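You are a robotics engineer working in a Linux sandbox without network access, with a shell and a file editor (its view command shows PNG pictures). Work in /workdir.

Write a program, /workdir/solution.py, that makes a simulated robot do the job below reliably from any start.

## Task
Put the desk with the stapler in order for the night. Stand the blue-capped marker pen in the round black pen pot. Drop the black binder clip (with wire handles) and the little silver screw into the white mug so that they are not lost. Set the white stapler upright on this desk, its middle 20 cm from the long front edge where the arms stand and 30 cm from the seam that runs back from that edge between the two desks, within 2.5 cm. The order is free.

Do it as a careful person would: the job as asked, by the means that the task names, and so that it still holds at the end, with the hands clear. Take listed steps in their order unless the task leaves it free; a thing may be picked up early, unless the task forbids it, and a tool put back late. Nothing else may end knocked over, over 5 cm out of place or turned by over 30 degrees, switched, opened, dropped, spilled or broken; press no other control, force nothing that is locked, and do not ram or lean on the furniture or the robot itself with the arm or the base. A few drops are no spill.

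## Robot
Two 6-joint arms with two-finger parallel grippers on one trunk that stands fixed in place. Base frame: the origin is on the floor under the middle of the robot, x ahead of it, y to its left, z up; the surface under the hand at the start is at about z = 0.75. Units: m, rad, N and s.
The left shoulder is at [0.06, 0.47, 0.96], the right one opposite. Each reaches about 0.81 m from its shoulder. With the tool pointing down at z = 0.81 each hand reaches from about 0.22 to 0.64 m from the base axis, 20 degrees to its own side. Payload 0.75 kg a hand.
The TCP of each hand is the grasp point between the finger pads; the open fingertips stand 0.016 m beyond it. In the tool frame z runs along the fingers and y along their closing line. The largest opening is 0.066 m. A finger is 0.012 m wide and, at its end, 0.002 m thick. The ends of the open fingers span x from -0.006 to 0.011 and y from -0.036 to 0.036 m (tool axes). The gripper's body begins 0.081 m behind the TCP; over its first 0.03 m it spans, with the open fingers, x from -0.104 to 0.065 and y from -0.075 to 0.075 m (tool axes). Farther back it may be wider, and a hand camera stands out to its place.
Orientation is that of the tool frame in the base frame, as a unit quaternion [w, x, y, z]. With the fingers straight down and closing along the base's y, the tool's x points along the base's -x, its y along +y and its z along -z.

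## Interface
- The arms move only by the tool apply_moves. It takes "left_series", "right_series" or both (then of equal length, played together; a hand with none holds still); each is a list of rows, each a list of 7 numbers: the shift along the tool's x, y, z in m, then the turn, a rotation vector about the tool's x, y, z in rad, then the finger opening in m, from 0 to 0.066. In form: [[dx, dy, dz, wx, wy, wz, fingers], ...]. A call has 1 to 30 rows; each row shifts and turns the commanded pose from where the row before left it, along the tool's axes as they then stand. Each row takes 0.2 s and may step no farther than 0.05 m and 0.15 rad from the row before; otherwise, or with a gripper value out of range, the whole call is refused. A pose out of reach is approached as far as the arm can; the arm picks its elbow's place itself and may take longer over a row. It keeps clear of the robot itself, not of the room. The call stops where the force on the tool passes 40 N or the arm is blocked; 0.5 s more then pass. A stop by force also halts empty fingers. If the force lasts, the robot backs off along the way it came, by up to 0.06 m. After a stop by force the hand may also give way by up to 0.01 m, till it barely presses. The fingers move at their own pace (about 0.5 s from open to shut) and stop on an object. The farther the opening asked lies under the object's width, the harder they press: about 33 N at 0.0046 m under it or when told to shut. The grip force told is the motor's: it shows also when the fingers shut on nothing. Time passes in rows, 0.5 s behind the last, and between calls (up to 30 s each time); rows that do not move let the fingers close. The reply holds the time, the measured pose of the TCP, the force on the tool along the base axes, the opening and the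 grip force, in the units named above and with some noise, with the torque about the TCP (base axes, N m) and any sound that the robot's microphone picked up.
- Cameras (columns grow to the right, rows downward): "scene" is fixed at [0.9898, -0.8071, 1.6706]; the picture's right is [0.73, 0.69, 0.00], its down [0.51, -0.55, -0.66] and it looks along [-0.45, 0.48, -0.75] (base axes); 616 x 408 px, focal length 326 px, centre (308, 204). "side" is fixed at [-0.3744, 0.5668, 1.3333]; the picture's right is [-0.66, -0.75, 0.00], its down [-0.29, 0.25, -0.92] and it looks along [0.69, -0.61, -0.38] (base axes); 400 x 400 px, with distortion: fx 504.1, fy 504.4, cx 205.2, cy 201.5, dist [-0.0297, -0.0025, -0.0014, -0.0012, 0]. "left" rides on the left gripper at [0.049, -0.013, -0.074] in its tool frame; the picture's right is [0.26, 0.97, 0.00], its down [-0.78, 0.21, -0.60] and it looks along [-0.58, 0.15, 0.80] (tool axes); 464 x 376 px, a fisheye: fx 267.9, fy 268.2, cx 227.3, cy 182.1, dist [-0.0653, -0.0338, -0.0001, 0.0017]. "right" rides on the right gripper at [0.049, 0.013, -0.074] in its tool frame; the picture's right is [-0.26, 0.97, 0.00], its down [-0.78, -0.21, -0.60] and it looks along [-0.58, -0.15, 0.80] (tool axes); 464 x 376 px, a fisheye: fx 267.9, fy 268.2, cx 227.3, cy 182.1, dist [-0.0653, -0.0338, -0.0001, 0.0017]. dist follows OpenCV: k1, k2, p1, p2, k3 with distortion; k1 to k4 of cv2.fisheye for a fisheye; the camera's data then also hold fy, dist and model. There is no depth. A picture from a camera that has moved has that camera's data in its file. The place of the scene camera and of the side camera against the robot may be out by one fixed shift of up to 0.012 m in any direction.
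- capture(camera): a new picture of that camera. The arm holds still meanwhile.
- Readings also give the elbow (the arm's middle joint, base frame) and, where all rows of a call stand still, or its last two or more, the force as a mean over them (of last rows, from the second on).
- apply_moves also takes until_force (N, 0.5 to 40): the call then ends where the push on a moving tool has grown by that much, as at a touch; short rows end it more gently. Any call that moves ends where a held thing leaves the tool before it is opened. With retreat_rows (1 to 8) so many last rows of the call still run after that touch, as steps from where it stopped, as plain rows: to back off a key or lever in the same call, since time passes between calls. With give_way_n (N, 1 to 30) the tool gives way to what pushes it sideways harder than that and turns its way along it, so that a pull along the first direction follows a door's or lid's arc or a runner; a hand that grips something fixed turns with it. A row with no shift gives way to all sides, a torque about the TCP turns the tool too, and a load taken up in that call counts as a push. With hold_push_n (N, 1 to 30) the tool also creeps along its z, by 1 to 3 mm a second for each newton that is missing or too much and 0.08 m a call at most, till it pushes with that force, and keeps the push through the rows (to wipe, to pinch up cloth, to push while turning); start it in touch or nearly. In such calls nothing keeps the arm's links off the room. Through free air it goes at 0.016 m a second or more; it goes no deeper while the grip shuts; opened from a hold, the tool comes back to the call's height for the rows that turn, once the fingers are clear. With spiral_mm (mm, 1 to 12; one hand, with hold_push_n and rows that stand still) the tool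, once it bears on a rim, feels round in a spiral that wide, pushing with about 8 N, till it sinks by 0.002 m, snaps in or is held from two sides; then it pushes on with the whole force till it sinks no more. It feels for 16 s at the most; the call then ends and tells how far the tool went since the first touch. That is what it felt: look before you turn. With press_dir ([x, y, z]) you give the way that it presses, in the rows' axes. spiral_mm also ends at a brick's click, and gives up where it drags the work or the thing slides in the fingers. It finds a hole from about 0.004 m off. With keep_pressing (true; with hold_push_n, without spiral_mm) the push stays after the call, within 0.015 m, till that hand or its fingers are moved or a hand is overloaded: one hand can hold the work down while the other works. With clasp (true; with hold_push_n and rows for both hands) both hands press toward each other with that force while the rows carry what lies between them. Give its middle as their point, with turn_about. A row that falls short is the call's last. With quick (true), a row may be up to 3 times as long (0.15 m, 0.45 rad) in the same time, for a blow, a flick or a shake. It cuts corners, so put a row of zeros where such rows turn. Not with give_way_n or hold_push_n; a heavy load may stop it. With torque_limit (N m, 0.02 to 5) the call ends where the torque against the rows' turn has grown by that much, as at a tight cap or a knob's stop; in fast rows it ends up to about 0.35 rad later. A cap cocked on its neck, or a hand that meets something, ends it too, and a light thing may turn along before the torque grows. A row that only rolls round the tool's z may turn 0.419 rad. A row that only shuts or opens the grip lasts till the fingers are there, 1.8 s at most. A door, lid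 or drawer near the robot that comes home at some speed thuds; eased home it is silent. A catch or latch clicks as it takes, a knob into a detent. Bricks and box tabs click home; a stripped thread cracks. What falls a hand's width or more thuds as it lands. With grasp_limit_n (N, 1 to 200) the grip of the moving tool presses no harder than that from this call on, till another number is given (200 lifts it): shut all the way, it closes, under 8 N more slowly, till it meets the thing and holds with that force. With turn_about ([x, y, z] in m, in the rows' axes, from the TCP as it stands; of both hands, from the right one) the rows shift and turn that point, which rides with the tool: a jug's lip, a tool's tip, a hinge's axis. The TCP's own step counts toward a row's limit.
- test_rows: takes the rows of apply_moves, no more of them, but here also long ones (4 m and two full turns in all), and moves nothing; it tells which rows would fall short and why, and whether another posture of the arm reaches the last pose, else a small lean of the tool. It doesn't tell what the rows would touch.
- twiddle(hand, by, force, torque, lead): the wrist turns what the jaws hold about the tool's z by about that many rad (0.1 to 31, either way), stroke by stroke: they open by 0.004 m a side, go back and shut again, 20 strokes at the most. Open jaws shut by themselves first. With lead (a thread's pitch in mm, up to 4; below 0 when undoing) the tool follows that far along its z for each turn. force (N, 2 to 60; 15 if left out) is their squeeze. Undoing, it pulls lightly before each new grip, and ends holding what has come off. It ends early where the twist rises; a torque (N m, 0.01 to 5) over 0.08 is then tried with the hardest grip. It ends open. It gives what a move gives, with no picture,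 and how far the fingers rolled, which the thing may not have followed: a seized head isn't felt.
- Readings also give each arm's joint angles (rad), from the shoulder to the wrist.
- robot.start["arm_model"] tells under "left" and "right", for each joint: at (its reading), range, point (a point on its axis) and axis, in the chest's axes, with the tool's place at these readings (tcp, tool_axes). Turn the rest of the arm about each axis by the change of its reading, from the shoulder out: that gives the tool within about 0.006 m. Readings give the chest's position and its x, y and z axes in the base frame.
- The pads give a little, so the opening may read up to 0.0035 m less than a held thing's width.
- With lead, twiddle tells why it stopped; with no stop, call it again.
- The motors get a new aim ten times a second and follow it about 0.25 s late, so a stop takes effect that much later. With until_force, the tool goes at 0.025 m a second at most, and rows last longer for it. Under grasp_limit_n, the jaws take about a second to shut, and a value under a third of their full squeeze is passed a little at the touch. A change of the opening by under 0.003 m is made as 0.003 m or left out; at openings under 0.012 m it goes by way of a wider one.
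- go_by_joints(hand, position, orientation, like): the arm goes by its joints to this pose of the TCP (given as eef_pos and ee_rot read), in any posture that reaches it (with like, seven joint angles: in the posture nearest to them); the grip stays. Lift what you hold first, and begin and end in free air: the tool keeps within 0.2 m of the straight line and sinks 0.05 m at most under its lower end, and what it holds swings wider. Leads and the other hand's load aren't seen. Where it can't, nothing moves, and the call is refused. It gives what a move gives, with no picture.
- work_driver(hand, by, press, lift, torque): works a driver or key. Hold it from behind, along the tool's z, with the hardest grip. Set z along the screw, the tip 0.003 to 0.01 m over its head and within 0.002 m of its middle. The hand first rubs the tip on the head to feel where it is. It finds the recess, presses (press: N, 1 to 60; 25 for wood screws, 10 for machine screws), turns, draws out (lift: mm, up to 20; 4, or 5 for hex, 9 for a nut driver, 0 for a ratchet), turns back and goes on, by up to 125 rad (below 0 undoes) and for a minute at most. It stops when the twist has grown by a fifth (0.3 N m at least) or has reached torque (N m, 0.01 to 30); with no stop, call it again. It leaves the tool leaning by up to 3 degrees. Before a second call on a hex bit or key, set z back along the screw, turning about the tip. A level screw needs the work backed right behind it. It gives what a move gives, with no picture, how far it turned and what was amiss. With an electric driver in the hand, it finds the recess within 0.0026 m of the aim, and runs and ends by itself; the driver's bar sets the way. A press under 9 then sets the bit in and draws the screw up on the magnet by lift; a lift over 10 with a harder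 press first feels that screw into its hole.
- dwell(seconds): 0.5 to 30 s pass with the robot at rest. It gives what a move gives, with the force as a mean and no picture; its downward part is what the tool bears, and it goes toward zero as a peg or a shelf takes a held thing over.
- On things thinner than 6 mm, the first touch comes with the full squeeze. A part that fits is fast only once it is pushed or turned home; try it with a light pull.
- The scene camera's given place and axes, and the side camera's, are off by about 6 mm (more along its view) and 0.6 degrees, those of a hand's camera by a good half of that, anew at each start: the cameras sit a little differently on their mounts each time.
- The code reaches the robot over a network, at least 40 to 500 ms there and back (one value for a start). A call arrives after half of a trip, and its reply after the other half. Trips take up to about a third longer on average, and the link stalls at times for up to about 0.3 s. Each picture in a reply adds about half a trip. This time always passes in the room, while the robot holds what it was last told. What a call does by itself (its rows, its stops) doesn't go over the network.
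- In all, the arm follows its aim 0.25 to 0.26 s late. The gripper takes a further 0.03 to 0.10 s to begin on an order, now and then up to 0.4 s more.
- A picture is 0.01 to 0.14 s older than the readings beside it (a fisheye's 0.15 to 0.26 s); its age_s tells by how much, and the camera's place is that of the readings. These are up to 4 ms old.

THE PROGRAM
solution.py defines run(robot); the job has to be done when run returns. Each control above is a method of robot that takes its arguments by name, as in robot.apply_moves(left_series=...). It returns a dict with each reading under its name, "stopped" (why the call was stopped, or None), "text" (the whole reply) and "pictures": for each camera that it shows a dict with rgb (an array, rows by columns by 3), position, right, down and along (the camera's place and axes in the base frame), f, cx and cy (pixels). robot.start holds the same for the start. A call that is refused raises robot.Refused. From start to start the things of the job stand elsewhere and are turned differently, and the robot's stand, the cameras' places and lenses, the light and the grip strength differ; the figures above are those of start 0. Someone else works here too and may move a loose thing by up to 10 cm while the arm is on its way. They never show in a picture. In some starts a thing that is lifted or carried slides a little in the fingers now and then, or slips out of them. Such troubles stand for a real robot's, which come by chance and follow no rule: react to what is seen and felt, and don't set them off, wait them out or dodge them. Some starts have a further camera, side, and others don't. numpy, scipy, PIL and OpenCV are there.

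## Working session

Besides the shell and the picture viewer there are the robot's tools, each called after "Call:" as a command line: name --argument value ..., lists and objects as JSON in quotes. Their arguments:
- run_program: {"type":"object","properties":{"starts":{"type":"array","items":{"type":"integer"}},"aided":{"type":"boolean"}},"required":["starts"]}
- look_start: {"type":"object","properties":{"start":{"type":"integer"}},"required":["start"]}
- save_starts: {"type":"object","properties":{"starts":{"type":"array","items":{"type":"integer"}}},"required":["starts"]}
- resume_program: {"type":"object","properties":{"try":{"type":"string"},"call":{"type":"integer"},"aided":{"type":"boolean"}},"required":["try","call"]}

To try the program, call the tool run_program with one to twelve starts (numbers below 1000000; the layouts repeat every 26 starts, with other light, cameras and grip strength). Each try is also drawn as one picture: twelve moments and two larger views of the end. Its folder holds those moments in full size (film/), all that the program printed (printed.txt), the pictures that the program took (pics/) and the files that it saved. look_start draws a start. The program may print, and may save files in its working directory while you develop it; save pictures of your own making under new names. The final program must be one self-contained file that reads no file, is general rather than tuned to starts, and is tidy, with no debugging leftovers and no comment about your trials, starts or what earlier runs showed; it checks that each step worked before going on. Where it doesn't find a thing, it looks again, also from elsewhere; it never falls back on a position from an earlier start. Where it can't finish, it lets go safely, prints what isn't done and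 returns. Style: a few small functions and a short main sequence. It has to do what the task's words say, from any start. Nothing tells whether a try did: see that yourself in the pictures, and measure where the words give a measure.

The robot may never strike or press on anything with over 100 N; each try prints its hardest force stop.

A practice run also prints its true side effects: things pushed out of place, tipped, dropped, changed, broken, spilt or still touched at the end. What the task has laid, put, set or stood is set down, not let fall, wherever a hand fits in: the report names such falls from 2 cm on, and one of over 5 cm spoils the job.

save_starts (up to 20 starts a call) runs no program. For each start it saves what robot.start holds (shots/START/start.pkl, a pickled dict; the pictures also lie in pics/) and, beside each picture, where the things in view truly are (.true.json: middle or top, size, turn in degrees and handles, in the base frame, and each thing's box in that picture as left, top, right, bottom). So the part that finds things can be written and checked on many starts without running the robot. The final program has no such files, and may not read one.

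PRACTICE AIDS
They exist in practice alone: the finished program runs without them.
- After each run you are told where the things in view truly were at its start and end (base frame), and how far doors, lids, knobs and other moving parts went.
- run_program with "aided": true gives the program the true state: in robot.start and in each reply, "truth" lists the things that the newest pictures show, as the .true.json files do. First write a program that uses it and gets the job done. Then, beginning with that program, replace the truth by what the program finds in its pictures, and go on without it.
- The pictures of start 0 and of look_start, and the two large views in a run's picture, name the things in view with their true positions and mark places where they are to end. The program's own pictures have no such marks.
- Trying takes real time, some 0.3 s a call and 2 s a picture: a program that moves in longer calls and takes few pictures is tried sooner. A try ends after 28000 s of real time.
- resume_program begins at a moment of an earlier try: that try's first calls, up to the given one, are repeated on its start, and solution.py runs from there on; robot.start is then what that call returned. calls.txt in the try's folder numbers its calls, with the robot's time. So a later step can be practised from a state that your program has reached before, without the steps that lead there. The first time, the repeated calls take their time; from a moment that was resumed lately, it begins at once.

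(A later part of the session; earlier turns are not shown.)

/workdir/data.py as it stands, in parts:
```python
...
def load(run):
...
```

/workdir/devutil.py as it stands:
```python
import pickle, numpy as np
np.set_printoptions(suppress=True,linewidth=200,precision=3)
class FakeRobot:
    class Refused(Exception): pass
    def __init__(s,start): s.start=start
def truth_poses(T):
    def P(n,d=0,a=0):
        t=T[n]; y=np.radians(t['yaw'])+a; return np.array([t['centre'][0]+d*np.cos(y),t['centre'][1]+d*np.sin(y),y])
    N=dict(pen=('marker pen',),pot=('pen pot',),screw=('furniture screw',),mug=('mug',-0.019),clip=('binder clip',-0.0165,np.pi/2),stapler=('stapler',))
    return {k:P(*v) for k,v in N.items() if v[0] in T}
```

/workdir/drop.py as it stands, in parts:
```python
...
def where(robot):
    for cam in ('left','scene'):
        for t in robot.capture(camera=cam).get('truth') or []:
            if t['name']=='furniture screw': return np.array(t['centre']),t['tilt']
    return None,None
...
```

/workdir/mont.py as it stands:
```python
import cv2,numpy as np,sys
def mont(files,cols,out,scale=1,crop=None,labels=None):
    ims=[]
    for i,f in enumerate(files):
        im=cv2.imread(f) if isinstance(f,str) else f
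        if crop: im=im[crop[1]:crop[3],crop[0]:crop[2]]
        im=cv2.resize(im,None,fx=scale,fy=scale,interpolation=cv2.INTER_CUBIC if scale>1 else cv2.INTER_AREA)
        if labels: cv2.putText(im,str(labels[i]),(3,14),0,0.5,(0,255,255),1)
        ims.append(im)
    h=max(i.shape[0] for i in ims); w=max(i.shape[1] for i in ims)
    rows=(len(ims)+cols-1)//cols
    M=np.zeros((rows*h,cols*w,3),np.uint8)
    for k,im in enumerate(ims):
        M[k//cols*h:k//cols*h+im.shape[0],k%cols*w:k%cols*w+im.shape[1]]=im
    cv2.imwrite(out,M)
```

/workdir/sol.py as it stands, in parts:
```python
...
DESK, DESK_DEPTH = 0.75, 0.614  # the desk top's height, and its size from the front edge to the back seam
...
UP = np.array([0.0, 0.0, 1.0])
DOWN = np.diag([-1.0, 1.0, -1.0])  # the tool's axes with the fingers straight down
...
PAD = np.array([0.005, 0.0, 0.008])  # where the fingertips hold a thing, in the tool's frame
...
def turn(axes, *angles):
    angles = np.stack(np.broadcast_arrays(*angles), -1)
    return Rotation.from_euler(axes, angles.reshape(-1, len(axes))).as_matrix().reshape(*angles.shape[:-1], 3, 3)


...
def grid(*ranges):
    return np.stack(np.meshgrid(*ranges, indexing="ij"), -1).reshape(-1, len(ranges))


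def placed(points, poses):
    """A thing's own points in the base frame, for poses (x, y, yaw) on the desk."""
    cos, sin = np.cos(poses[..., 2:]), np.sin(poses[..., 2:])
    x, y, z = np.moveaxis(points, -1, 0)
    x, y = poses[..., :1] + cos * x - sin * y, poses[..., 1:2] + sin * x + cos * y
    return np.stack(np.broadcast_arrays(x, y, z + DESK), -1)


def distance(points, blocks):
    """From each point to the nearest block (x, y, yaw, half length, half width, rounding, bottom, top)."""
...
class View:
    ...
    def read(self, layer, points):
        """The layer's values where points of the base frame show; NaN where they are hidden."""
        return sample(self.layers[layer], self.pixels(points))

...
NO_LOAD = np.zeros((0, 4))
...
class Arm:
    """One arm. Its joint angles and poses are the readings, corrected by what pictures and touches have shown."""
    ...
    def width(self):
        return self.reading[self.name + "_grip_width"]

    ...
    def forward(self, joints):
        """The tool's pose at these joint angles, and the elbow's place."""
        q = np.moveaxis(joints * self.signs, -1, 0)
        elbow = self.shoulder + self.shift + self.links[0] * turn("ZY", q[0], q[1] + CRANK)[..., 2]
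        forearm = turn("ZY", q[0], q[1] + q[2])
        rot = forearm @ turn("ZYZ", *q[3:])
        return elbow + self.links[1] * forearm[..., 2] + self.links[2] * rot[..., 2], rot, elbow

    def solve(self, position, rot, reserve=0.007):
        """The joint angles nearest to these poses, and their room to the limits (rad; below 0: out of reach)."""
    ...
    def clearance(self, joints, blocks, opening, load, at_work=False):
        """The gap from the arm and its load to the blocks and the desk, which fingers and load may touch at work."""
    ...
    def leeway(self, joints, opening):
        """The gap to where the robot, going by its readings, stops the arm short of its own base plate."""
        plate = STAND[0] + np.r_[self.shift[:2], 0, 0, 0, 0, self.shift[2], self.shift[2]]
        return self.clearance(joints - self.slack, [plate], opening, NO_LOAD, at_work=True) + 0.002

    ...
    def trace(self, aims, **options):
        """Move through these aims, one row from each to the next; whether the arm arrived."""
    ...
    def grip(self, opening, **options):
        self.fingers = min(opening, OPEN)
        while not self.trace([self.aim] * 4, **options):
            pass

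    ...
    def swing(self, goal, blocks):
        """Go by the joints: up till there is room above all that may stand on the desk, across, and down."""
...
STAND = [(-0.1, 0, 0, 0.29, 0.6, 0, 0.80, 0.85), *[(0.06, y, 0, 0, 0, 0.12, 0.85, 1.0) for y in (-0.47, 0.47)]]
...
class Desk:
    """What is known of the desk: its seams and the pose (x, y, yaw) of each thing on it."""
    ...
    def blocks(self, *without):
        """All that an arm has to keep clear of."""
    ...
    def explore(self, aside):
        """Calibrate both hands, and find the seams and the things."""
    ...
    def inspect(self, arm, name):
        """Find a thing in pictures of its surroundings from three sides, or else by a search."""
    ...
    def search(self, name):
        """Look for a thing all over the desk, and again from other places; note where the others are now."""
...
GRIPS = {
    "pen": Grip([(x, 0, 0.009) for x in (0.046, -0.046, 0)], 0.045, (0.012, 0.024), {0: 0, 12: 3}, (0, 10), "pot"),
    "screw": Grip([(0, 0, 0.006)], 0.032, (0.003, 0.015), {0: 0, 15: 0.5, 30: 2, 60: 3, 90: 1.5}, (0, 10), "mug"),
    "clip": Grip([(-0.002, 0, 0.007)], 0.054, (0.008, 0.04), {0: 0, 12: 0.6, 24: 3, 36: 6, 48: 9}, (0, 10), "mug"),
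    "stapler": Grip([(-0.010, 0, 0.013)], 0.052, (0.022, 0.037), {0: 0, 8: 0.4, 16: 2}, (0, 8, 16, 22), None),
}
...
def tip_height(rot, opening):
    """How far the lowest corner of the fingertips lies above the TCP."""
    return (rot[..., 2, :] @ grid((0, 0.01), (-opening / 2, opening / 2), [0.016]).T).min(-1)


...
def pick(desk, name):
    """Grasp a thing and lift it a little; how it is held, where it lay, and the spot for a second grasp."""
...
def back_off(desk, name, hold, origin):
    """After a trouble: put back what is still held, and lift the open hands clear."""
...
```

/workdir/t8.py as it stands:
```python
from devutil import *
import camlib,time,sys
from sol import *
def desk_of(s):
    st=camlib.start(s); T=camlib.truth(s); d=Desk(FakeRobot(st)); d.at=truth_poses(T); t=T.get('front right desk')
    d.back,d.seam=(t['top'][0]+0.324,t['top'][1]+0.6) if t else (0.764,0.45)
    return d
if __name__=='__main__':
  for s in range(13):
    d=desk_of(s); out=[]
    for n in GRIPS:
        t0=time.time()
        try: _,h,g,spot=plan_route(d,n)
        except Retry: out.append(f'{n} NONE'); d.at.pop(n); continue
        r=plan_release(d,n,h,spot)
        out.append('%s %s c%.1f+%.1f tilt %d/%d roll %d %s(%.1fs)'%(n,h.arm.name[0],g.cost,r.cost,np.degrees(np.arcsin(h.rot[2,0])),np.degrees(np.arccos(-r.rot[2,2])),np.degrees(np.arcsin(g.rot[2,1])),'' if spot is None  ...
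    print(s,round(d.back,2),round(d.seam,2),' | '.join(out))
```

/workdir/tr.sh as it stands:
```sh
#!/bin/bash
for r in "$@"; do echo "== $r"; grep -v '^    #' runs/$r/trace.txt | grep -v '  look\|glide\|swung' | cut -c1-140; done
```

```bash
cd /workdir && cp sol.py solution.py && ./tr.sh 033_start20 | sed -n 12,62p; ./tr.sh 033_start227 | sed -n 1,200p | grep -v "find \(pot\|stapler\|clip\)\|handle" | sed -n 16,62p
```

```text
  find screw 0 12 -> (272,378) 0 deg score 0.79 next 0.50 err (-11,-0) 0
seam (402)
seam (706)
  find pot 14 1 -> (408,-236) 0 deg score 0.84  err (-3,2) 0
PLAN pen right cost 0.12 point (-46,0,9) tilt 0 roll 0 (307,-143,767) None
  find pen 15 1 -> (273,-125) 142 deg score 0.80  err (-3,-2) -1
  feel False off (-1,1,1) herr (-0)
  find pen 16 1 -> (275,-127) 142 deg score 0.72  err (-1,-4) -1
  feel True off (1,2,13) herr (-0)
PICKED pen w 15.7
RETRY in swing the right arm was stopped: stopped (right hand): the held thing left the tool; the commanded pose is now the measured one
RETRY in put_in the right arm was stopped: stopped (right hand): the held thing left the tool; the commanded pose is now the measured one
BACKED OFF
  find pot 17 1 -> (409,-238) 0 deg score 0.82  err (-2,0) 0
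  new 0
  find pot 18 12 -> (408,-236) 0 deg score 0.68 next 0.25 err (-3,2) 0
  find mug 18 12 -> (410,323) 0 deg score 0.91 next 0.38 err (-11,5) 0
handle 52 50.0
  find stapler 18 12 -> (567,101) 281 deg score 0.70 next 0.29 err (-1,8) 2
  find pen 18 12 -> (291,-127) 164 deg score 0.40 next 0.32 err (67,-10) 173
  find clip 18 12 -> (414,21) 12 deg score 0.86 next 0.36 err (2,8) -0
  find screw 18 12 -> (274,378) 0 deg score 0.79 next 0.40 err (-9,-0) 0
  find pot 30 12 -> (408,-233) 0 deg score 0.75 next 0.10 err (-3,5) 0
  find mug 30 12 -> (411,322) 0 deg score 0.81 next 0.45 err (-10,4) 0
handle 55 50.0
  find stapler 30 12 -> (564,101) 279 deg score 0.68 next 0.32 err (-4,8) 0
  find pen 30 12 -> (292,-125) 167 deg score 0.52 next 0.50 err (68,-9) 176
  find clip 30 12 -> (415,22) 14 deg score 0.63 next 0.35 err (3,9) 2
  find screw 30 12 -> (273,377) 0 deg score 0.76 next 0.41 err (-10,-1) 0
PLAN pen right cost 0.80 point (-46,0,9) tilt -16 roll 0 (334,-135,769) None
  find pen 42 1 -> (257,-142) 144 deg score 0.34  err (33,-26) 153
RETRY in pick the pen is not where it was
BACKED OFF
  find pot 43 1 -> (409,-237) 0 deg score 0.82  err (-2,1) 0
  find pot 44 12 -> (408,-235) 0 deg score 0.68 next 0.26 err (-3,3) 0
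  find mug 44 12 -> (410,326) 0 deg score 0.77 next 0.37 err (-11,7) 0
handle 52 50.0
  find stapler 44 12 -> (566,100) 280 deg score 0.71 next 0.24 err (-2,7) 1
  find pen 44 12 -> (289,-129) 159 deg score 0.40 next 0.31 err (65,-14) 169
  find clip 44 12 -> (413,20) 11 deg score 0.86 next 0.36 err (1,8) -1
  find screw 44 12 -> (273,378) 0 deg score 0.77 next 0.39 err (-10,-0) 0
  find pot 56 12 -> (408,-234) 0 deg score 0.74 next 0.10 err (-3,4) 0
  find mug 56 12 -> (410,323) 0 deg score 0.81 next 0.47 err (-10,5) 0
handle 55 50.0
  find stapler 56 12 -> (565,101) 280 deg score 0.68 next 0.24 err (-3,8) 1
  find pen 56 12 -> (209,-100) 342 deg score 0.53 next 0.51 err (-15,15) -7
  find clip 56 12 -> (415,22) 16 deg score 0.63 next 0.33 err (3,9) 4
  find screw 56 12 -> (273,377) 0 deg score 0.77 next 0.46 err (-10,-1) 0
PLAN pen right cost 0.31 point (46,0,9) tilt -24 roll 0 (251,-115,770) None
  find pen 68 1 -> (204,-101) 338 deg score 0.38  err (-20,14) -11
  feel False off (-0,0,-0) herr (3)
PICKED pen w 19.0
  gauge (-1,0,2) tip -1
  feel True off (1,-2,14) herr (-3)
  floor True
PUT_IN pen None
  new 943
PUT_AWAY pen True
  find mug 20 1 -> (366,428) 0 deg score 0.16  err (30,7) 0
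  find mug 21 3 -> (330,418) 0 deg score 0.90 next 0.09 err (-6,-3) 0
  find mug 24 1 -> (329,418) 0 deg score 0.89  err (-6,-3) 0
PLAN screw left cost 5.48 point (0,0,6) tilt 24 roll -10 (240,439,768) None
  find screw 25 1 -> (239,432) 0 deg score 0.66  err (-7,-5) 0
PLAN screw left cost 2.41 point (0,0,6) tilt -8 roll 0 (238,429,768) None
  find screw 26 1 -> (244,436) 0 deg score 0.67  err (-2,-1) 0
  feel False off (0,1,1) herr (-3)
  find screw 27 1 -> (247,439) 0 deg score 0.54  err (1,2) 0
  feel True off (1,0,19) herr (-3)
RETRY in pick the screw is not in the fingers (opening 0.000 m)
BACKED OFF
  find mug 28 1 -> (334,419) 0 deg score 0.86  err (-7,-2) 0
  find mug 29 12 -> (338,424) 0 deg score 0.58 next 0.45 err (-3,2) 0
  find screw 29 12 -> (240,421) 0 deg score 0.58 next 0.47 err (-11,-10) 0
PLAN screw left cost 5.05 point (0,0,6) tilt 16 roll -10 (245,426,769) None
  find screw 41 1 -> (244,427) 0 deg score 0.56  err (-7,-4) 0
PLAN screw left cost 1.80 point (0,0,6) tilt -8 roll 0 (242,423,768) None
  find screw 42 1 -> (251,432) 0 deg score 0.62  err (-0,1) 0
  feel False off (1,1,1) herr (-6)
  find screw 43 1 -> (253,433) 0 deg score 0.57  err (2,2) 0
  feel True off (2,-1,17) herr (-6)
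RETRY in pick the screw is not in the fingers (opening 0.003 m)
BACKED OFF
  find mug 44 1 -> (340,418) 0 deg score 0.86  err (-7,-2) 0
  find mug 45 12 -> (342,424) 0 deg score 0.61 next 0.37 err (-5,4) 0
  find screw 45 12 -> (246,420) 0 deg score 0.66 next 0.48 err (-7,-10) 0
PLAN screw left cost 5.06 point (0,0,6) tilt 16 roll 10 (251,415,769) None
  find screw 57 1 -> (246,425) 0 deg score 0.64  err (-7,-5) 0
PLAN screw left cost 1.86 point (0,0,6) tilt 8 roll 0 (251,428,767) None
  find screw 58 1 -> (247,425) 0 deg score 0.61  err (-6,-5) 0
  feel False off (1,0,1) herr (-7)
  find screw 59 1 -> (247,422) 0 deg score 0.59  err (-6,-8) 0
  feel True off (1,0,10) herr (-7)
RETRY in pick the left arm was stopped: stopped in row 1 (left hand): the held thing left the tool; the commanded pose is now the measured o
BACKED OFF
  find mug 60 1 -> (343,417) 0 deg score 0.89  err (-7,-2) 0
  find mug 61 12 -> (345,424) 0 deg score 0.67 next 0.38 err (-5,4) 0
  find screw 61 12 -> (608,190) 0 deg score 0.42 next 0.39 err (299,-237) 0
  find mug 73 12 -> (343,420) 0 deg score 0.93 next 0.43 err (-7,1) 0
```

View /workdir/runs/033_start20/film.png

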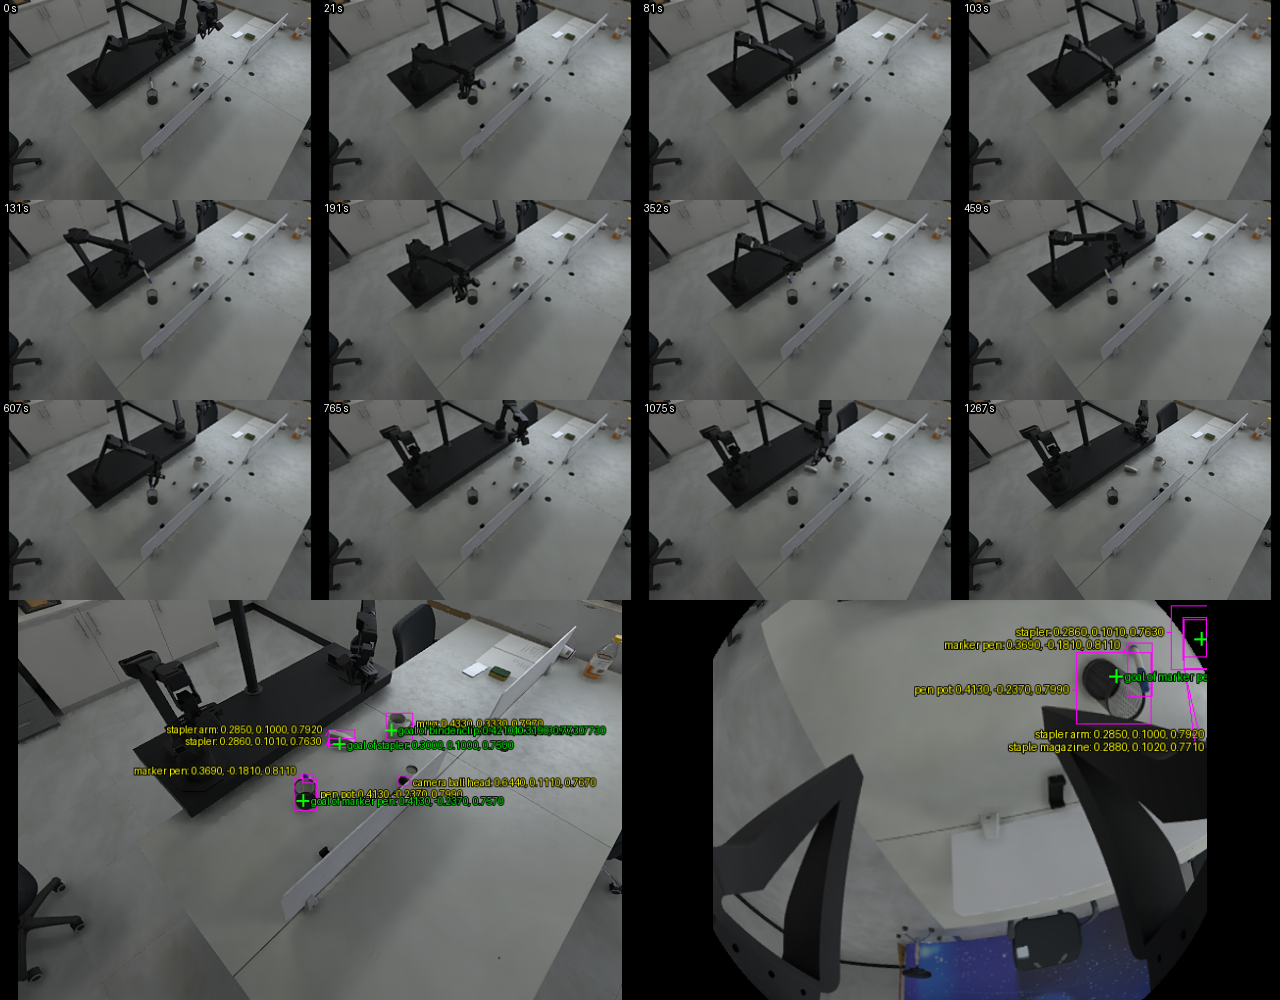

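```bash
cd /workdir; cmp sol.py solution.py; awk '/find pen 16/,/BACKED OFF/' runs/033_start20/trace.txt | grep -v miss | cut -c1-170 | sed -n 10,28p; grep -h "PICKED pen" runs/0[23]*/trace.txt | sort | uniq -c | tr '\n' ';'; echo; for k in 27 43 59; do awk "/find screw $k /,/RETRY in pick/" runs/033_start227/trace.txt | grep -v "miss\|RETRY" | cut -c1-130 | tail -10; echo; done; python sv.py 033_start227 26 27 42 43 58 59 60 61
```

```text
    #65 t98 apply r n2 d(4,8,7) p (310,-148,772) F (2,5,6) w 45.1  
    #66 t99 apply r n2 d(-3,0,3) p (309,-149,768) F (3,2,7) w 45.1  
    #67 t100 apply r n2 d(-0,-8,-1) p (310,-145,765) F (-4,-6,5) w 45.1  
    #68 t101 apply r n2 d(2,5,-1) p (310,-145,764) F (9,15,3) w 44.5  
    #69 t102 apply r n2 d(1,5,10) p (310,-144,764) F (4,10,16) w 45.1  
    #70 t103 apply r n2 d(-1,-5,-5) p (310,-144,764) F (-4,-4,11) w 45.1  
  feel True off (1,2,13) herr (-0)
    #71 t104 apply r n2 d(0,-5,-8) p (310,-146,766) F (-9,-11,2) w 45.1  
  glide off (1,1,1)
    #72 t106 apply r n3 d(0,0,0) p (311,-145,766) F (-3,-5,-0) w 15.7  
    #73 t107 apply r n4 d(1,2,-32) p (309,-149,787) F (10,12,-9) w 15.7  
  glide off (-0,-1,-2)
PICKED pen w 15.7
    #74 t108 go_by r n1 d(0,0,0) p (310,-149,922) F (-2,-0,-11) w 16.6  
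    #75 t109 go_by r n1 d(0,0,0) p (311,-149,922) F (-0,-1,0) w 0.0 stopped (right hand): the held thing left the tool; the commanded pose is now the measured one 
RETRY in swing the right arm was stopped: stopped (right hand): the held thing left the tool; the commanded pose is now the measured one
RETRY in put_in the right arm was stopped: stopped (right hand): the held thing left the tool; the commanded pose is now the measured one
    #76 t110 apply l n3 d(0,0,0) p (284,444,1137) F (-0,-2,0) w 65.9  
    #77 t112 apply r n3 d(0,0,0) p (310,-149,922) F (0,-1,-1) w 65.6  
      1 PICKED pen w 15.2;      3 PICKED pen w 15.4;      3 PICKED pen w 15.5;     11 PICKED pen w 15.6;      8 PICKED pen w 15.7;      1 PICKED pen w 15.8;      1 PICKED pen w 16.6;      4 PICKED pen w 18.8;      2 PICKED pen w 18.9;      3 PICKED pen w 19.0;      1 PICKED pen w 19.1;
    #177 t222 apply l n2 d(-0,1,3) p (250,438,784) F (4,2,7) w 31.9  
    #178 t223 apply l n2 d(1,-1,3) p (250,438,781) F (5,-0,6) w 31.9  
    #179 t224 apply l n2 d(0,-1,3) p (250,438,779) F (3,-0,6) w 31.9  
    #180 t225 apply l n2 d(0,-1,3) p (250,439,776) F (3,0,7) w 31.9  
    #181 t226 apply l n2 d(-1,-0,3) p (249,438,774) F (2,2,13) w 31.9  
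    #182 t227 apply l n2 d(1,2,-2) p (249,438,774) F (1,3,8) w 31.9  
  feel True off (1,0,19) herr (-3)
    #183 t228 apply l n2 d(5,7,-6) p (250,439,776) F (-3,1,-11) w 31.9  
  glide off (2,0,1)
    #184 t230 apply l n3 d(0,0,0) p (254,439,778) F (2,2,-3) w 0.0  

    #252 t331 apply l n2 d(-1,0,3) p (256,434,785) F (4,1,7) w 32.0  
    #253 t332 apply l n2 d(1,-0,3) p (256,434,782) F (3,1,6) w 32.0  
    #254 t333 apply l n2 d(2,-1,3) p (256,434,779) F (3,-1,8) w 32.0  
    #255 t334 apply l n2 d(-1,-0,3) p (256,434,776) F (4,1,8) w 32.0  
    #256 t335 apply l n2 d(1,-1,3) p (256,434,774) F (1,2,13) w 32.0  
    #257 t336 apply l n2 d(1,2,-2) p (256,434,774) F (-1,1,8) w 32.0  
  feel True off (2,-1,17) herr (-6)
    #258 t337 apply l n2 d(-1,-0,-4) p (253,434,775) F (6,-0,-10) w 32.0  
  glide off (-1,-0,-0)
    #259 t341 apply l n3 d(0,0,0) p (253,435,776) F (2,0,-0) w 2.7  

    #328 t441 apply l n2 d(-1,0,3) p (258,430,775) F (0,0,8) w 31.7  
    #329 t442 apply l n2 d(-0,0,3) p (258,430,771) F (2,-0,7) w 31.7  
    #330 t443 apply l n2 d(-0,0,3) p (258,430,770) F (4,-1,7) w 31.7  
    #331 t444 apply l n2 d(-0,1,3) p (257,431,767) F (4,-2,11) w 31.9  
    #332 t445 apply l n2 d(-0,0,3) p (258,431,767) F (-1,1,24) w 32.1  
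    #333 t446 apply l n2 d(0,-1,-4) p (258,431,767) F (2,2,11) w 31.9  
  feel True off (1,0,10) herr (-7)
    #334 t447 apply l n2 d(1,-1,-5) p (256,430,768) F (9,0,-11) w 31.7  
  glide off (-0,-0,0)
    #335 t450 apply l n3 d(0,0,0) p (254,430,768) F (2,-1,-1) w 0.0 stopped in row 1 (left hand): the held thing left the tool; th
```

View /workdir/v/a.png

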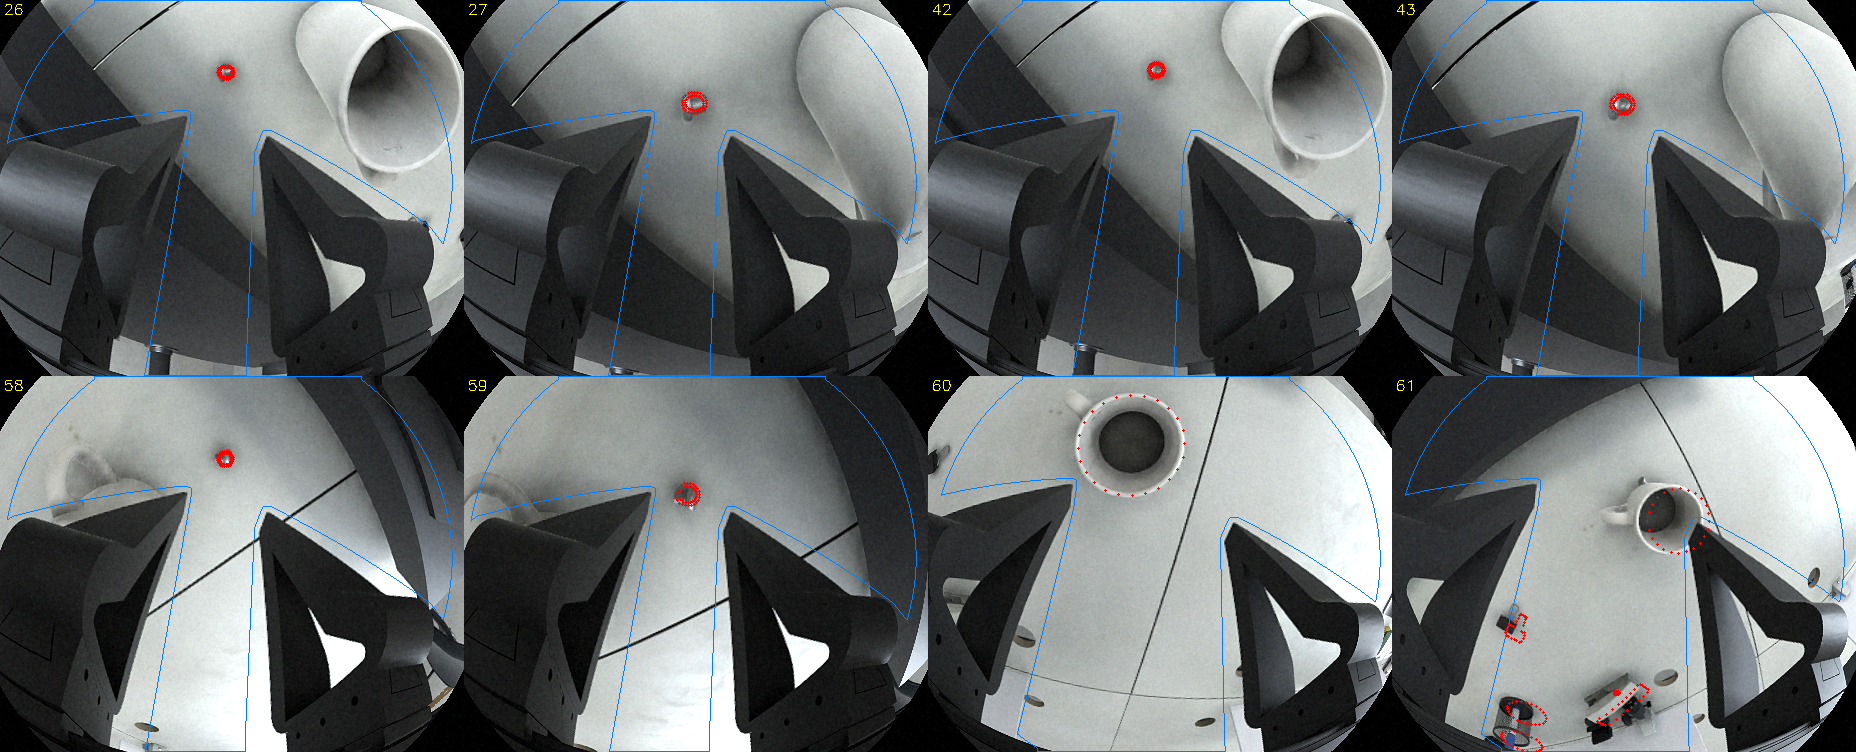

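```bash
cd /workdir && python - <<'E'
import pickle,numpy as np,sol,glob,re,collections
from sol import *
from devutil import truth_poses
class R: pass
run='033_start227'
r=R(); r.start,V,_=pickle.load(open(f'runs/{run}/views.pkl','rb'))
a=Arm(r,'left'); C={n:rr for n,name,k,rr in pickle.load(open(f'runs/{run}/calls.pkl','rb'))}
for vid,n in ((27,181),(43,256),(59,332)):
    a.slack=V[vid]['slack']; a.shift=V[27]['shift'].copy()
    T={}
    for v in V[:vid+1]:
        for t in v['truth'] or []: T[t['name']]=t
    P=truth_poses(T); q=np.delete(C[n]['left_joint angles'],2)+a.slack; p,rot,_=a.forward(q)
    rim=np.r_[P['mug'][:2],0.845]+0.04*np.c_[np.cos(np.arange(12)*np.pi/6),np.sin(np.arange(12)*np.pi/6),np.zeros(12)]
    mug=(*P['mug'][:2],0,0,0,0.04,DESK,DESK+0.095)
    print(n,p.round(4),'gap mug %.1f plate %.1f shoulder %.1f lee %.1f'%tuple(1e3*np.r_[[a.clearance(q,[b],0.032,NO_LOAD,True) for b in (mug,STAND[0],STAND[2])],a.leeway(q,0.032)]))
    print('  rim in tool',[tuple(x) for x in (((rim-p)@rot)*1e3).round().astype(int).tolist() if np.hypot(*x[:2])<95])
    e=np.c_[[0.19]*5,p[1]+np.linspace(-.06,.06,5),[0.85]*5]; print('  plate edge',(((e-p)@rot)*1e3).round().astype(int).tolist())
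n=0;S=[]
for f in sorted(glob.glob('runs/*/trace.txt')):
    L=open(f).read().split('\n'); 
    if not any(l.startswith('PUT_AWAY') for l in L): continue
    n+=1; cur=None; t0=None
    for l in L:
        if l.startswith('PLAN'): cur=l.split()[1]
        if l.startswith('    #') and 'left the tool' in l: S.append((f[5:-10],cur,re.search(r'p \(.*?,(\d+)\)',l).group(1)))
print(n,S)
E
```

```text
181 [0.244 0.434 0.771] gap mug 2.1 plate 4.0 shoulder 8.0 lee 9.5
  rim in tool [(68, 54, -84), (51, 42, -82), (31, 40, -79), (12, 49, -76), (0, 65, -75), (-2, 86, -74)]
  plate edge [[-91, -4, -68], [-68, -22, -71], [-44, -41, -74], [-21, -60, -78], [2, -79, -81]]
256 [0.252 0.429 0.771] gap mug 1.0 plate 7.0 shoulder 11.3 lee 12.6
  rim in tool [(65, 58, -83), (50, 44, -81), (30, 40, -79), (10, 47, -76), (-3, 62, -74), (-7, 83, -73)]
  plate edge [[-94, -18, -67], [-70, -34, -70], [-45, -51, -74], [-20, -68, -78], [4, -84, -81]]
332 [0.253 0.427 0.763] gap mug 2.7 plate 9.3 shoulder 29.5 lee 14.4
  rim in tool [(-83, -31, -94), (-64, -23, -92), (-43, -25, -89), (-27, -38, -86), (-19, -57, -85), (-22, -78, -86)]
  plate edge [[98, -10, -74], [80, 14, -76], [62, 38, -79], [44, 62, -82], [26, 86, -84]]
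82 [('013_start0', 'pen', '791'), ('013_start0', 'clip', '996'), ('013_start2', 'pen', '792'), ('017_start56', 'pen', '882'), ('022_start14', 'screw', '915'), ('022_start15', 'pen', '798'), ('023_start40', 'screw', '912'), ('023_start40', 'clip', '925'), ('024_start39', 'screw', '938'), ('024_start67', 'pen', '797'), ('028_start169', 'pen', '895'), ('028_start169', 'clip', '942'), ('030_start163', 'screw', '786'), ('033_start20', 'pen', '922'), ('033_start227', 'screw', '768')]
```

```bash
cd /workdir && cat > squeeze.py <<'E'
"""Practice experiment: off-axis picks of the screw at several grip forces."""
import numpy as np, sol, json, itertools
from sol import *
def run(robot):
    desk=Desk(robot); desk.explore(0); arm=desk.arms[0]; out=[]; rng=np.random.default_rng()
    spots=grid(np.arange(0.34,0.5,0.02),np.arange(0.05,0.35,0.02),[0.])
    spot=spots[distance(placed(np.zeros((1,3)),spots)[:,0],desk.blocks('screw')).argmax()]
    combos=[(0,12)]+[tuple(map(int,c)) for c in rng.permutation(list(itertools.product((30,50,70,90),(3,6,12))))]
    for skew,force in combos:
        sol.GENTLY=force; sol.GRIPS['screw']=sol.GRIPS['screw']._replace(skews={skew:0}); desk.tried.clear(); desk.misses.clear()
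        was=desk.at['screw'].copy()
        try:
            hold,origin,_=pick(desk,'screw'); arm=hold.arm; w=arm.width()
            arm.swing(arm.solve(np.r_[spot[:2],0.775],turn('Z',rng.uniform(-2.5,1.5))@DOWN)[0],desk.blocks())
            out.append((skew,force,'ok',round(w*1e3,1),round(arm.width()*1e3,1)))
            arm.load=NO_LOAD; arm.grip(0.03); desk.at['screw']=spot.copy()
        except Retry as e:
            back_off(desk,'screw',None,None); desk.at['screw']=was*[1,1,0]
            try: desk.inspect(arm,'screw'); far=round(1e3*np.linalg.norm((desk.at['screw']-was)[:2]))
            except Retry: far=None
            out.append((skew,force,str(e)[-75:-40] if 'stopped' in str(e) else str(e)[10:],far))
            if far is None: break
        json.dump(out,open('out.json','w'))
    json.dump(out,open('out.json','w'))
E
printf "import sys\nsys.path.insert(0, '/workdir')\nfrom squeeze import run\n" > solution.py
```

```text
(no output)
```

Call:
run_program --starts '[1,5,9,25]' --aided false

```text
start 1: the program ran to its end; ended at 712 s after 594 calls; force stops 0; side effects: none; picture: runs/034_start1/film.png
truly, at the start (base frame, m): marker pen middle [0.261, -0.16, 0.759], turned -126.0 degrees; pen pot middle [0.479, -0.148, 0.799], turned 90.0 degrees; furniture screw middle [0.404, 0.201, 0.756], turned -28.0 degrees; mug middle [0.576, 0.278, 0.797], turned -12.0 degrees; binder clip middle [0.462, 0.131, 0.758], turned -125.0 degrees; stapler middle [0.617, 0.092, 0.763], turned -81.0 degrees; front right desk top [0.44, -0.15, 0.75], turned -90.0 degrees; stapler arm middle [0.617, 0.091, 0.792], turned to 0.0 degrees (shut 0.0, open 7.0); staple magazine middle [0.616, 0.094, 0.771], turned to -0.0 degrees (shut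 0.0, open 6.0)
truly, at the end (base frame, m): marker pen middle [0.261, -0.16, 0.759], turned -126.0 degrees; pen pot middle [0.479, -0.148, 0.799], turned 90.0 degrees; furniture screw middle [0.357, 0.335, 0.754], turned 165.0 degrees; mug middle [0.576, 0.278, 0.797], turned -12.0 degrees; binder clip middle [0.462, 0.131, 0.758], turned -125.0 degrees; stapler middle [0.617, 0.092, 0.763], turned -81.0 degrees; front right desk top [0.44, -0.15, 0.75], turned -90.0 degrees; staple magazine middle [0.616, 0.094, 0.771], turned to -0.0 degrees (shut 0.0, open 6.0); stapler arm middle [0.617, 0.091, 0.792], turned to 0.0 degrees (shut 0.0, open 7.0); ball head thumb screw middle [0.696, 0.189, 0.768], turned to 0.0 degrees (shut 0.0, open 180.0); camera ball head middle [0.694, 0.161, 0.767], turned -90.0 degrees; ball head camera plate middle [0.717, 0.142, 0.767], turned to -0.0 degrees (shut 0.0, open 120.0); phone stand middle [0.704, 0.059, 0.76], turned -81.0 degrees; phone stand cradle middle [0.708, 0.062, 0.787], turned to 0.0 degrees (shut 0.0, open 50.0)
truly, parts that move: stapler arm turns from 0 (shut) to 7 (open) degrees: 0 at the start, 0 to 0 on the way, 0 at the end; staple magazine turns from 0 (shut) to 6 (open) degrees: -0 at the start, -0 to -0 on the way, -0 at the end; ball head thumb screw turns from 0 (shut) to 180 (open) degrees: 0 at the start, 0 to 0 on the way, 0 at the end; phone stand cradle turns from 0 (shut) to 50 (open) degrees: 0 at the start, 0 to 0 on the way, 0 at the end; ball head camera plate turns from 0 (shut) to 120 (open) degrees: -0 at the start, -0 to -0 on the way, -0 at the end; clamp jaw slides from 0 (shut) to 32 (open) mm: -0 at the start, -0 to -0 on the way, -0 at the end

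start 5: the program ran to its end; ended at 690 s after 595 calls; force stops 0; side effects: none; picture: runs/034_start5/film.png
truly, at the start (base frame, m): marker pen middle [0.243, -0.104, 0.759], turned -44.0 degrees; pen pot middle [0.563, -0.176, 0.799], turned 20.0 degrees; furniture screw middle [0.377, 0.168, 0.756], turned -53.0 degrees; mug middle [0.567, 0.409, 0.797], turned 80.0 degrees; binder clip middle [0.405, 0.043, 0.758], turned -37.0 degrees; stapler middle [0.62, 0.098, 0.763], turned -81.0 degrees; front right desk top [0.44, -0.15, 0.75], turned -90.0 degrees; stapler arm middle [0.62, 0.097, 0.792], turned to 0.0 degrees (shut 0.0, open 7.0)
truly, at the end (base frame, m): marker pen middle [0.243, -0.104, 0.759], turned -44.0 degrees; pen pot middle [0.563, -0.176, 0.799], turned 20.0 degrees; furniture screw middle [0.407, 0.257, 0.755], turned 169.0 degrees; mug middle [0.567, 0.409, 0.797], turned 80.0 degrees; binder clip middle [0.405, 0.043, 0.758], turned -37.0 degrees; stapler middle [0.62, 0.098, 0.763], turned -81.0 degrees; front right desk top [0.44, -0.15, 0.75], turned -90.0 degrees; stapler arm middle [0.62, 0.097, 0.792], turned to 0.0 degrees (shut 0.0, open 7.0); camera ball head middle [0.694, 0.161, 0.767], turned -90.0 degrees; ball head thumb screw middle [0.696, 0.189, 0.768], turned to 0.0 degrees (shut 0.0, open 180.0); ball head camera plate middle [0.717, 0.142, 0.767], turned to -0.0 degrees (shut 0.0, open 120.0); phone stand middle [0.704, 0.059, 0.76], turned -81.0 degrees; phone stand cradle middle [0.708, 0.062, 0.787], turned to 0.0 degrees (shut 0.0, open 50.0)
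truly, parts that move: stapler arm turns from 0 (shut) to 7 (open) degrees: 0 at the start, 0 to 0 on the way, 0 at the end; staple magazine turns from 0 (shut) to 6 (open) degrees: -0 at the start, -0 to -0 on the way, -0 at the end; ball head thumb screw turns from 0 (shut) to 180 (open) degrees: 0 at the start, 0 to 0 on the way, 0 at the end; ball head camera plate turns from 0 (shut) to 120 (open) degrees: -0 at the start, -0 to -0 on the way, -0 at the end; phone stand cradle turns from 0 (shut) to 50 (open) degrees: 0 at the start, 0 to 0 on the way, 0 at the end; clamp jaw slides from 0 (shut) to 32 (open) mm: -0 at the start, -0 to -0 on the way, -0 at the end

start 9: the program ran to its end; ended at 882 s after 597 calls; force stops 1, the hardest at 40 N; side effects: none; picture: runs/034_start9/film.png
truly, at the start (base frame, m): marker pen middle [0.36, -0.138, 0.759], turned -86.0 degrees; pen pot middle [0.557, -0.024, 0.799], turned -68.0 degrees; furniture screw middle [0.404, 0.309, 0.756], turned 62.0 degrees; mug middle [0.543, 0.41, 0.797], turned 163.0 degrees; binder clip middle [0.46, -0.02, 0.758], turned 95.0 degrees; stapler middle [0.672, 0.11, 0.763], turned -81.0 degrees; front right desk top [0.49, -0.15, 0.75], turned -90.0 degrees; stapler arm middle [0.672, 0.109, 0.792], turned to 0.0 degrees (shut 0.0, open 7.0); staple magazine middle [0.671, 0.112, 0.771], turned to -0.0 degrees (shut 0.0, open 6.0)
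truly, at the end (base frame, m): marker pen middle [0.36, -0.138, 0.759], turned -86.0 degrees; pen pot middle [0.557, -0.024, 0.799], turned -68.0 degrees; furniture screw middle [0.4, 0.211, 0.756], turned -6.0 degrees; mug middle [0.543, 0.41, 0.797], turned 163.0 degrees; binder clip middle [0.46, -0.02, 0.758], turned 95.0 degrees; stapler middle [0.672, 0.11, 0.763], turned -81.0 degrees; front right desk top [0.49, -0.15, 0.75], turned -90.0 degrees; staple magazine middle [0.671, 0.112, 0.771], turned to -0.0 degrees (shut 0.0, open 6.0); stapler arm middle [0.672, 0.109, 0.792], turned to 0.0 degrees (shut 0.0, open 7.0); camera ball head middle [0.743, 0.161, 0.767], turned -90.0 degrees; ball head thumb screw middle [0.746, 0.19, 0.768], turned to 0.0 degrees (shut 0.0, open 180.0); ball head camera plate middle [0.767, 0.142, 0.767], turned to -0.0 degrees (shut 0.0, open 120.0); phone stand middle [0.754, 0.059, 0.76], turned -81.0 degrees; phone stand cradle middle [0.758, 0.062, 0.787], turned to 0.0 degrees (shut 0.0, open 50.0)
truly, parts that move: stapler arm turns from 0 (shut) to 7 (open) degrees: 0 at the start, 0 to 0 on the way, 0 at the end; staple magazine turns from 0 (shut) to 6 (open) degrees: -0 at the start, -0 to -0 on the way, -0 at the end; ball head thumb screw turns from 0 (shut) to 180 (open) degrees: 0 at the start, 0 to 0 on the way, 0 at the end; ball head camera plate turns from 0 (shut) to 120 (open) degrees: -0 at the start, -0 to -0 on the way, -0 at the end; phone stand cradle turns from 0 (shut) to 50 (open) degrees: 0 at the start, 0 to 0 on the way, 0 at the end; clamp jaw slides from 0 (shut) to 32 (open) mm: -0 at the start, -0 to -0 on the way, -0 at the end

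start 25: the program ran to its end; ended at 764 s after 607 calls; force stops 0; side effects: none; picture: runs/034_start25/film.png
truly, at the start (base frame, m): marker pen middle [0.344, 0.043, 0.759], turned 61.0 degrees; pen pot middle [0.459, -0.073, 0.799], turned -94.0 degrees; furniture screw middle [0.443, 0.338, 0.756], turned 28.0 degrees; mug middle [0.596, 0.332, 0.797], turned -35.0 degrees; binder clip middle [0.463, 0.04, 0.758], turned 46.0 degrees; stapler middle [0.674, 0.14, 0.763], turned -81.0 degrees; front right desk top [0.49, -0.1, 0.75], turned -90.0 degrees
truly, at the end (base frame, m): marker pen middle [0.344, 0.043, 0.759], turned 61.0 degrees; pen pot middle [0.459, -0.073, 0.799], turned -94.0 degrees; furniture screw middle [0.363, 0.288, 0.754], turned 153.0 degrees; mug middle [0.596, 0.332, 0.797], turned -35.0 degrees; binder clip middle [0.463, 0.04, 0.758], turned 46.0 degrees; stapler middle [0.674, 0.14, 0.763], turned -81.0 degrees; front right desk top [0.49, -0.1, 0.75], turned -90.0 degrees; stapler arm middle [0.674, 0.139, 0.792], turned to 0.0 degrees (shut 0.0, open 7.0); camera ball head middle [0.744, 0.211, 0.767], turned -90.0 degrees; ball head thumb screw middle [0.746, 0.239, 0.768], turned to 0.0 degrees (shut 0.0, open 180.0); ball head camera plate middle [0.767, 0.192, 0.767], turned to -0.0 degrees (shut 0.0, open 120.0); phone stand middle [0.754, 0.109, 0.76], turned -81.0 degrees; phone stand cradle middle [0.758, 0.112, 0.787], turned to 0.0 degrees (shut 0.0, open 50.0)
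truly, parts that move: stapler arm turns from 0 (shut) to 7 (open) degrees: 0 at the start, 0 to 0 on the way, 0 at the end; staple magazine turns from 0 (shut) to 6 (open) degrees: -0 at the start, -0 to -0 on the way, -0 at the end; ball head thumb screw turns from 0 (shut) to 180 (open) degrees: 0 at the start, 0 to 0 on the way, 0 at the end; ball head camera plate turns from 0 (shut) to 120 (open) degrees: -0 at the start, -0 to -0 on the way, -0 at the end; phone stand cradle turns from 0 (shut) to 50 (open) degrees: 0 at the start, 0 to 0 on the way, 0 at the end; clamp jaw slides from 0 (shut) to 32 (open) mm: -0 at the start, -0 to -0 on the way, -0 at the end
```

```bash
cd /workdir && cp sol.py solution.py; python - <<'E'
import json,glob,collections
D=collections.defaultdict(list)
for f in sorted(glob.glob('runs/034_*/out.json')):
    for r in json.load(open(f)): D[r[1],r[0]].append(r[3:] if r[2]=='ok' else r[2:])
for k in sorted(D): print(k,D[k])
E
```

```text
(3, 30) [[12.2, 12.2], [5.3, 5.3], [12.4, 12.4], [12.5, 12.5]]
(3, 50) [[12.1, 12.0], ['is not in the fingers (opening 0.000 m)', 4], [11.3, 11.3], [12.5, 12.5]]
(3, 70) [[11.4, 11.7], ['): the held thing left the tool; th', 102], [11.6, 11.6], [11.9, 11.9]]
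(3, 90) [[12.1, 12.1], [11.7, 11.7], [11.6, 11.6], [11.9, 11.9]]
(6, 30) [['): the held thing left the tool; th', 4], ['): the held thing left the tool; th', 8], [12.7, 12.7], [12.2, 12.2]]
(6, 50) [[11.3, 11.3], [5.1, 5.1], [12.4, 12.4], [12.2, 12.2]]
(6, 70) [['): the held thing left the tool; th', 4], [11.5, 11.5], [11.1, 11.1], [11.6, 11.6]]
(6, 90) [[11.7, 11.7], [12.0, 12.0], [11.3, 11.3], [11.6, 11.6]]
(12, 0) [[10.3, 10.3], [10.1, 10.1], [11.3, 11.3], [10.1, 10.1]]
(12, 30) [[11.6, 11.6], [11.5, 11.5], [12.4, 12.4], [12.2, 12.2]]
(12, 50) [[11.6, 11.6], [11.7, 11.7], [11.6, 11.6], [11.9, 11.9]]
(12, 70) [[11.3, 11.3], [4.8, 4.8], [10.8, 10.8], [11.0, 11.0]]
(12, 90) [[11.5, 11.5], [11.7, 11.7], [11.6, 11.6], [11.3, 11.3]]
```

```bash
cd /workdir && cmp sol.py solution.py; cat ed.py; cat devutil.py | head -40; cat > t70.py <<'E'
from t8 import *
import sol
d=desk_of(0); d.back,d.seam=0.764,0.5
for mug,scr in (((0.335,0.421,np.radians(-119)),(0.246,0.437)),((0.350,0.419,np.radians(-119)),(0.309,0.427)),((0.359,0.375,0.2),(0.237,0.395))):
    d.at={'mug':np.array(mug),'screw':np.r_[scr,0]}; a=d.arms[0]
    G=grid(np.arange(0,360,15),np.arange(-56,57,8),(-10,0,10)); y,t,r=np.radians(G).T
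    rots=turn('ZXY',y,r,t)@DOWN; p=np.r_[scr,0.756]-rots@PAD; p[:,2]=np.maximum(p[:,2],0.751-tip_height(rots,0.032))
    stops=np.stack([p,p+0.025*UP,p-0.09*rots[...,2]],1); q,room=a.solve(stops,rots[:,None])
    gap=np.where(room.min(1)>0,a.clearance(q,d.blocks('screw'),0.032,NO_LOAD,True).min(1),-1).reshape(24,-1)
    print([(int(k*15),*G.reshape(24,-1,3)[k,gap[k].argmax(),1:].tolist(),round(gap[k].max()*1e3)) for k in range(24) if gap[k].max()>-0.008])
E
python t70.py
```

```text
class Ed:
    def __init__(s,f='sol.py'): s.f=f; s.s=open(f).read()
    def rep(s,a,b,n=1):
        assert s.s.count(a)==n,(a,s.s.count(a)); s.s=s.s.replace(a,b)
    def between(s,a,b,new):
        assert s.s.count(a)==1,(a,s.s.count(a))
        i=s.s.index(a); j=s.s.index(b,i) if b else len(s.s); s.s=s.s[:i]+new+s.s[j:]
    def save(s): open(s.f,'w').write(s.s)
import pickle, numpy as np
np.set_printoptions(suppress=True,linewidth=200,precision=3)
class FakeRobot:
    class Refused(Exception): pass
    def __init__(s,start): s.start=start
def truth_poses(T):
    def P(n,d=0,a=0):
        t=T[n]; y=np.radians(t['yaw'])+a; return np.array([t['centre'][0]+d*np.cos(y),t['centre'][1]+d*np.sin(y),y])
    N=dict(pen=('marker pen',),pot=('pen pot',),screw=('furniture screw',),mug=('mug',-0.019),clip=('binder clip',-0.0165,np.pi/2),stapler=('stapler',))
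    return {k:P(*v) for k,v in N.items() if v[0] in T}
[(0, 8, -10, -6), (15, 8, -10, -1), (30, 0, 10, 1), (45, 16, -10, 6), (60, 40, -10, -1), (75, 40, 10, 5), (90, 24, 10, 2), (105, 8, 10, 1), (120, -8, 0, -2), (210, -8, 0, -7), (225, -8, 0, 0), (240, -56, 0, 1), (255, -48, -10, 8), (270, -32, -10, 1), (285, -16, -10, 4), (300, -8, -10, 5), (315, 0, -10, 5), (330, 0, -10, 1), (345, 8, -10, -6)]
[(0, -16, 10, -5), (150, 16, 10, -8), (330, -16, -10, -7), (345, -24, -10, -3)]
[(0, 8, -10, -6), (15, 16, -10, 0), (30, 24, -10, 10), (45, 24, -10, 9), (60, -8, 10, 6), (75, 40, 10, 4), (90, 8, 10, 4), (105, 0, 10, 7), (120, -8, 10, 12), (135, -16, 10, 0), (150, -24, -10, 1), (165, -16, -10, -5), (180, -8, -10, -5), (195, 0, -10, 2), (210, -16, 0, 17), (225, -8, -10, 10), (240, -48, 0, 6), (255, -48, -10, 5), (270, -16, -10, 5), (285, -8, -10, 6), (300, 0, -10, 10), (315, 24, 10, 9), (330, 8, -10, -6), (345, 8, -10, -6)]
```

Call:
save_starts --starts '[13,14,15,16,17,18,19,20,21,22,23,24,25]'

```text
shots/13: start.pkl, pics/000_scene.true.json, pics/000_right.true.json, pics/000_left.true.json, pics/000_side.true.json
shots/14: start.pkl, pics/000_scene.true.json, pics/000_right.true.json, pics/000_left.true.json, pics/000_side.true.json
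shots/15: start.pkl, pics/000_scene.true.json, pics/000_right.true.json, pics/000_left.true.json, pics/000_side.true.json
shots/16: start.pkl, pics/000_scene.true.json, pics/000_right.true.json, pics/000_left.true.json, pics/000_side.true.json
shots/17: start.pkl, pics/000_scene.true.json, pics/000_right.true.json, pics/000_left.true.json, pics/000_side.true.json
shots/18: start.pkl, pics/000_scene.true.json, pics/000_right.true.json, pics/000_left.true.json, pics/000_side.true.json
shots/19: start.pkl, pics/000_scene.true.json, pics/000_right.true.json, pics/000_left.true.json, pics/000_side.true.json
shots/20: start.pkl, pics/000_scene.true.json, pics/000_right.true.json, pics/000_left.true.json, pics/000_side.true.json
shots/21: start.pkl, pics/000_scene.true.json, pics/000_right.true.json, pics/000_left.true.json, pics/000_side.true.json
shots/22: start.pkl, pics/000_scene.true.json, pics/000_right.true.json, pics/000_left.true.json, pics/000_side.true.json
shots/23: start.pkl, pics/000_scene.true.json, pics/000_right.true.json, pics/000_left.true.json, pics/000_side.true.json
shots/24: start.pkl, pics/000_scene.true.json, pics/000_right.true.json, pics/000_left.true.json, pics/000_side.true.json
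shots/25: start.pkl, pics/000_scene.true.json, pics/000_right.true.json, pics/000_left.true.json, pics/000_side.true.json
```

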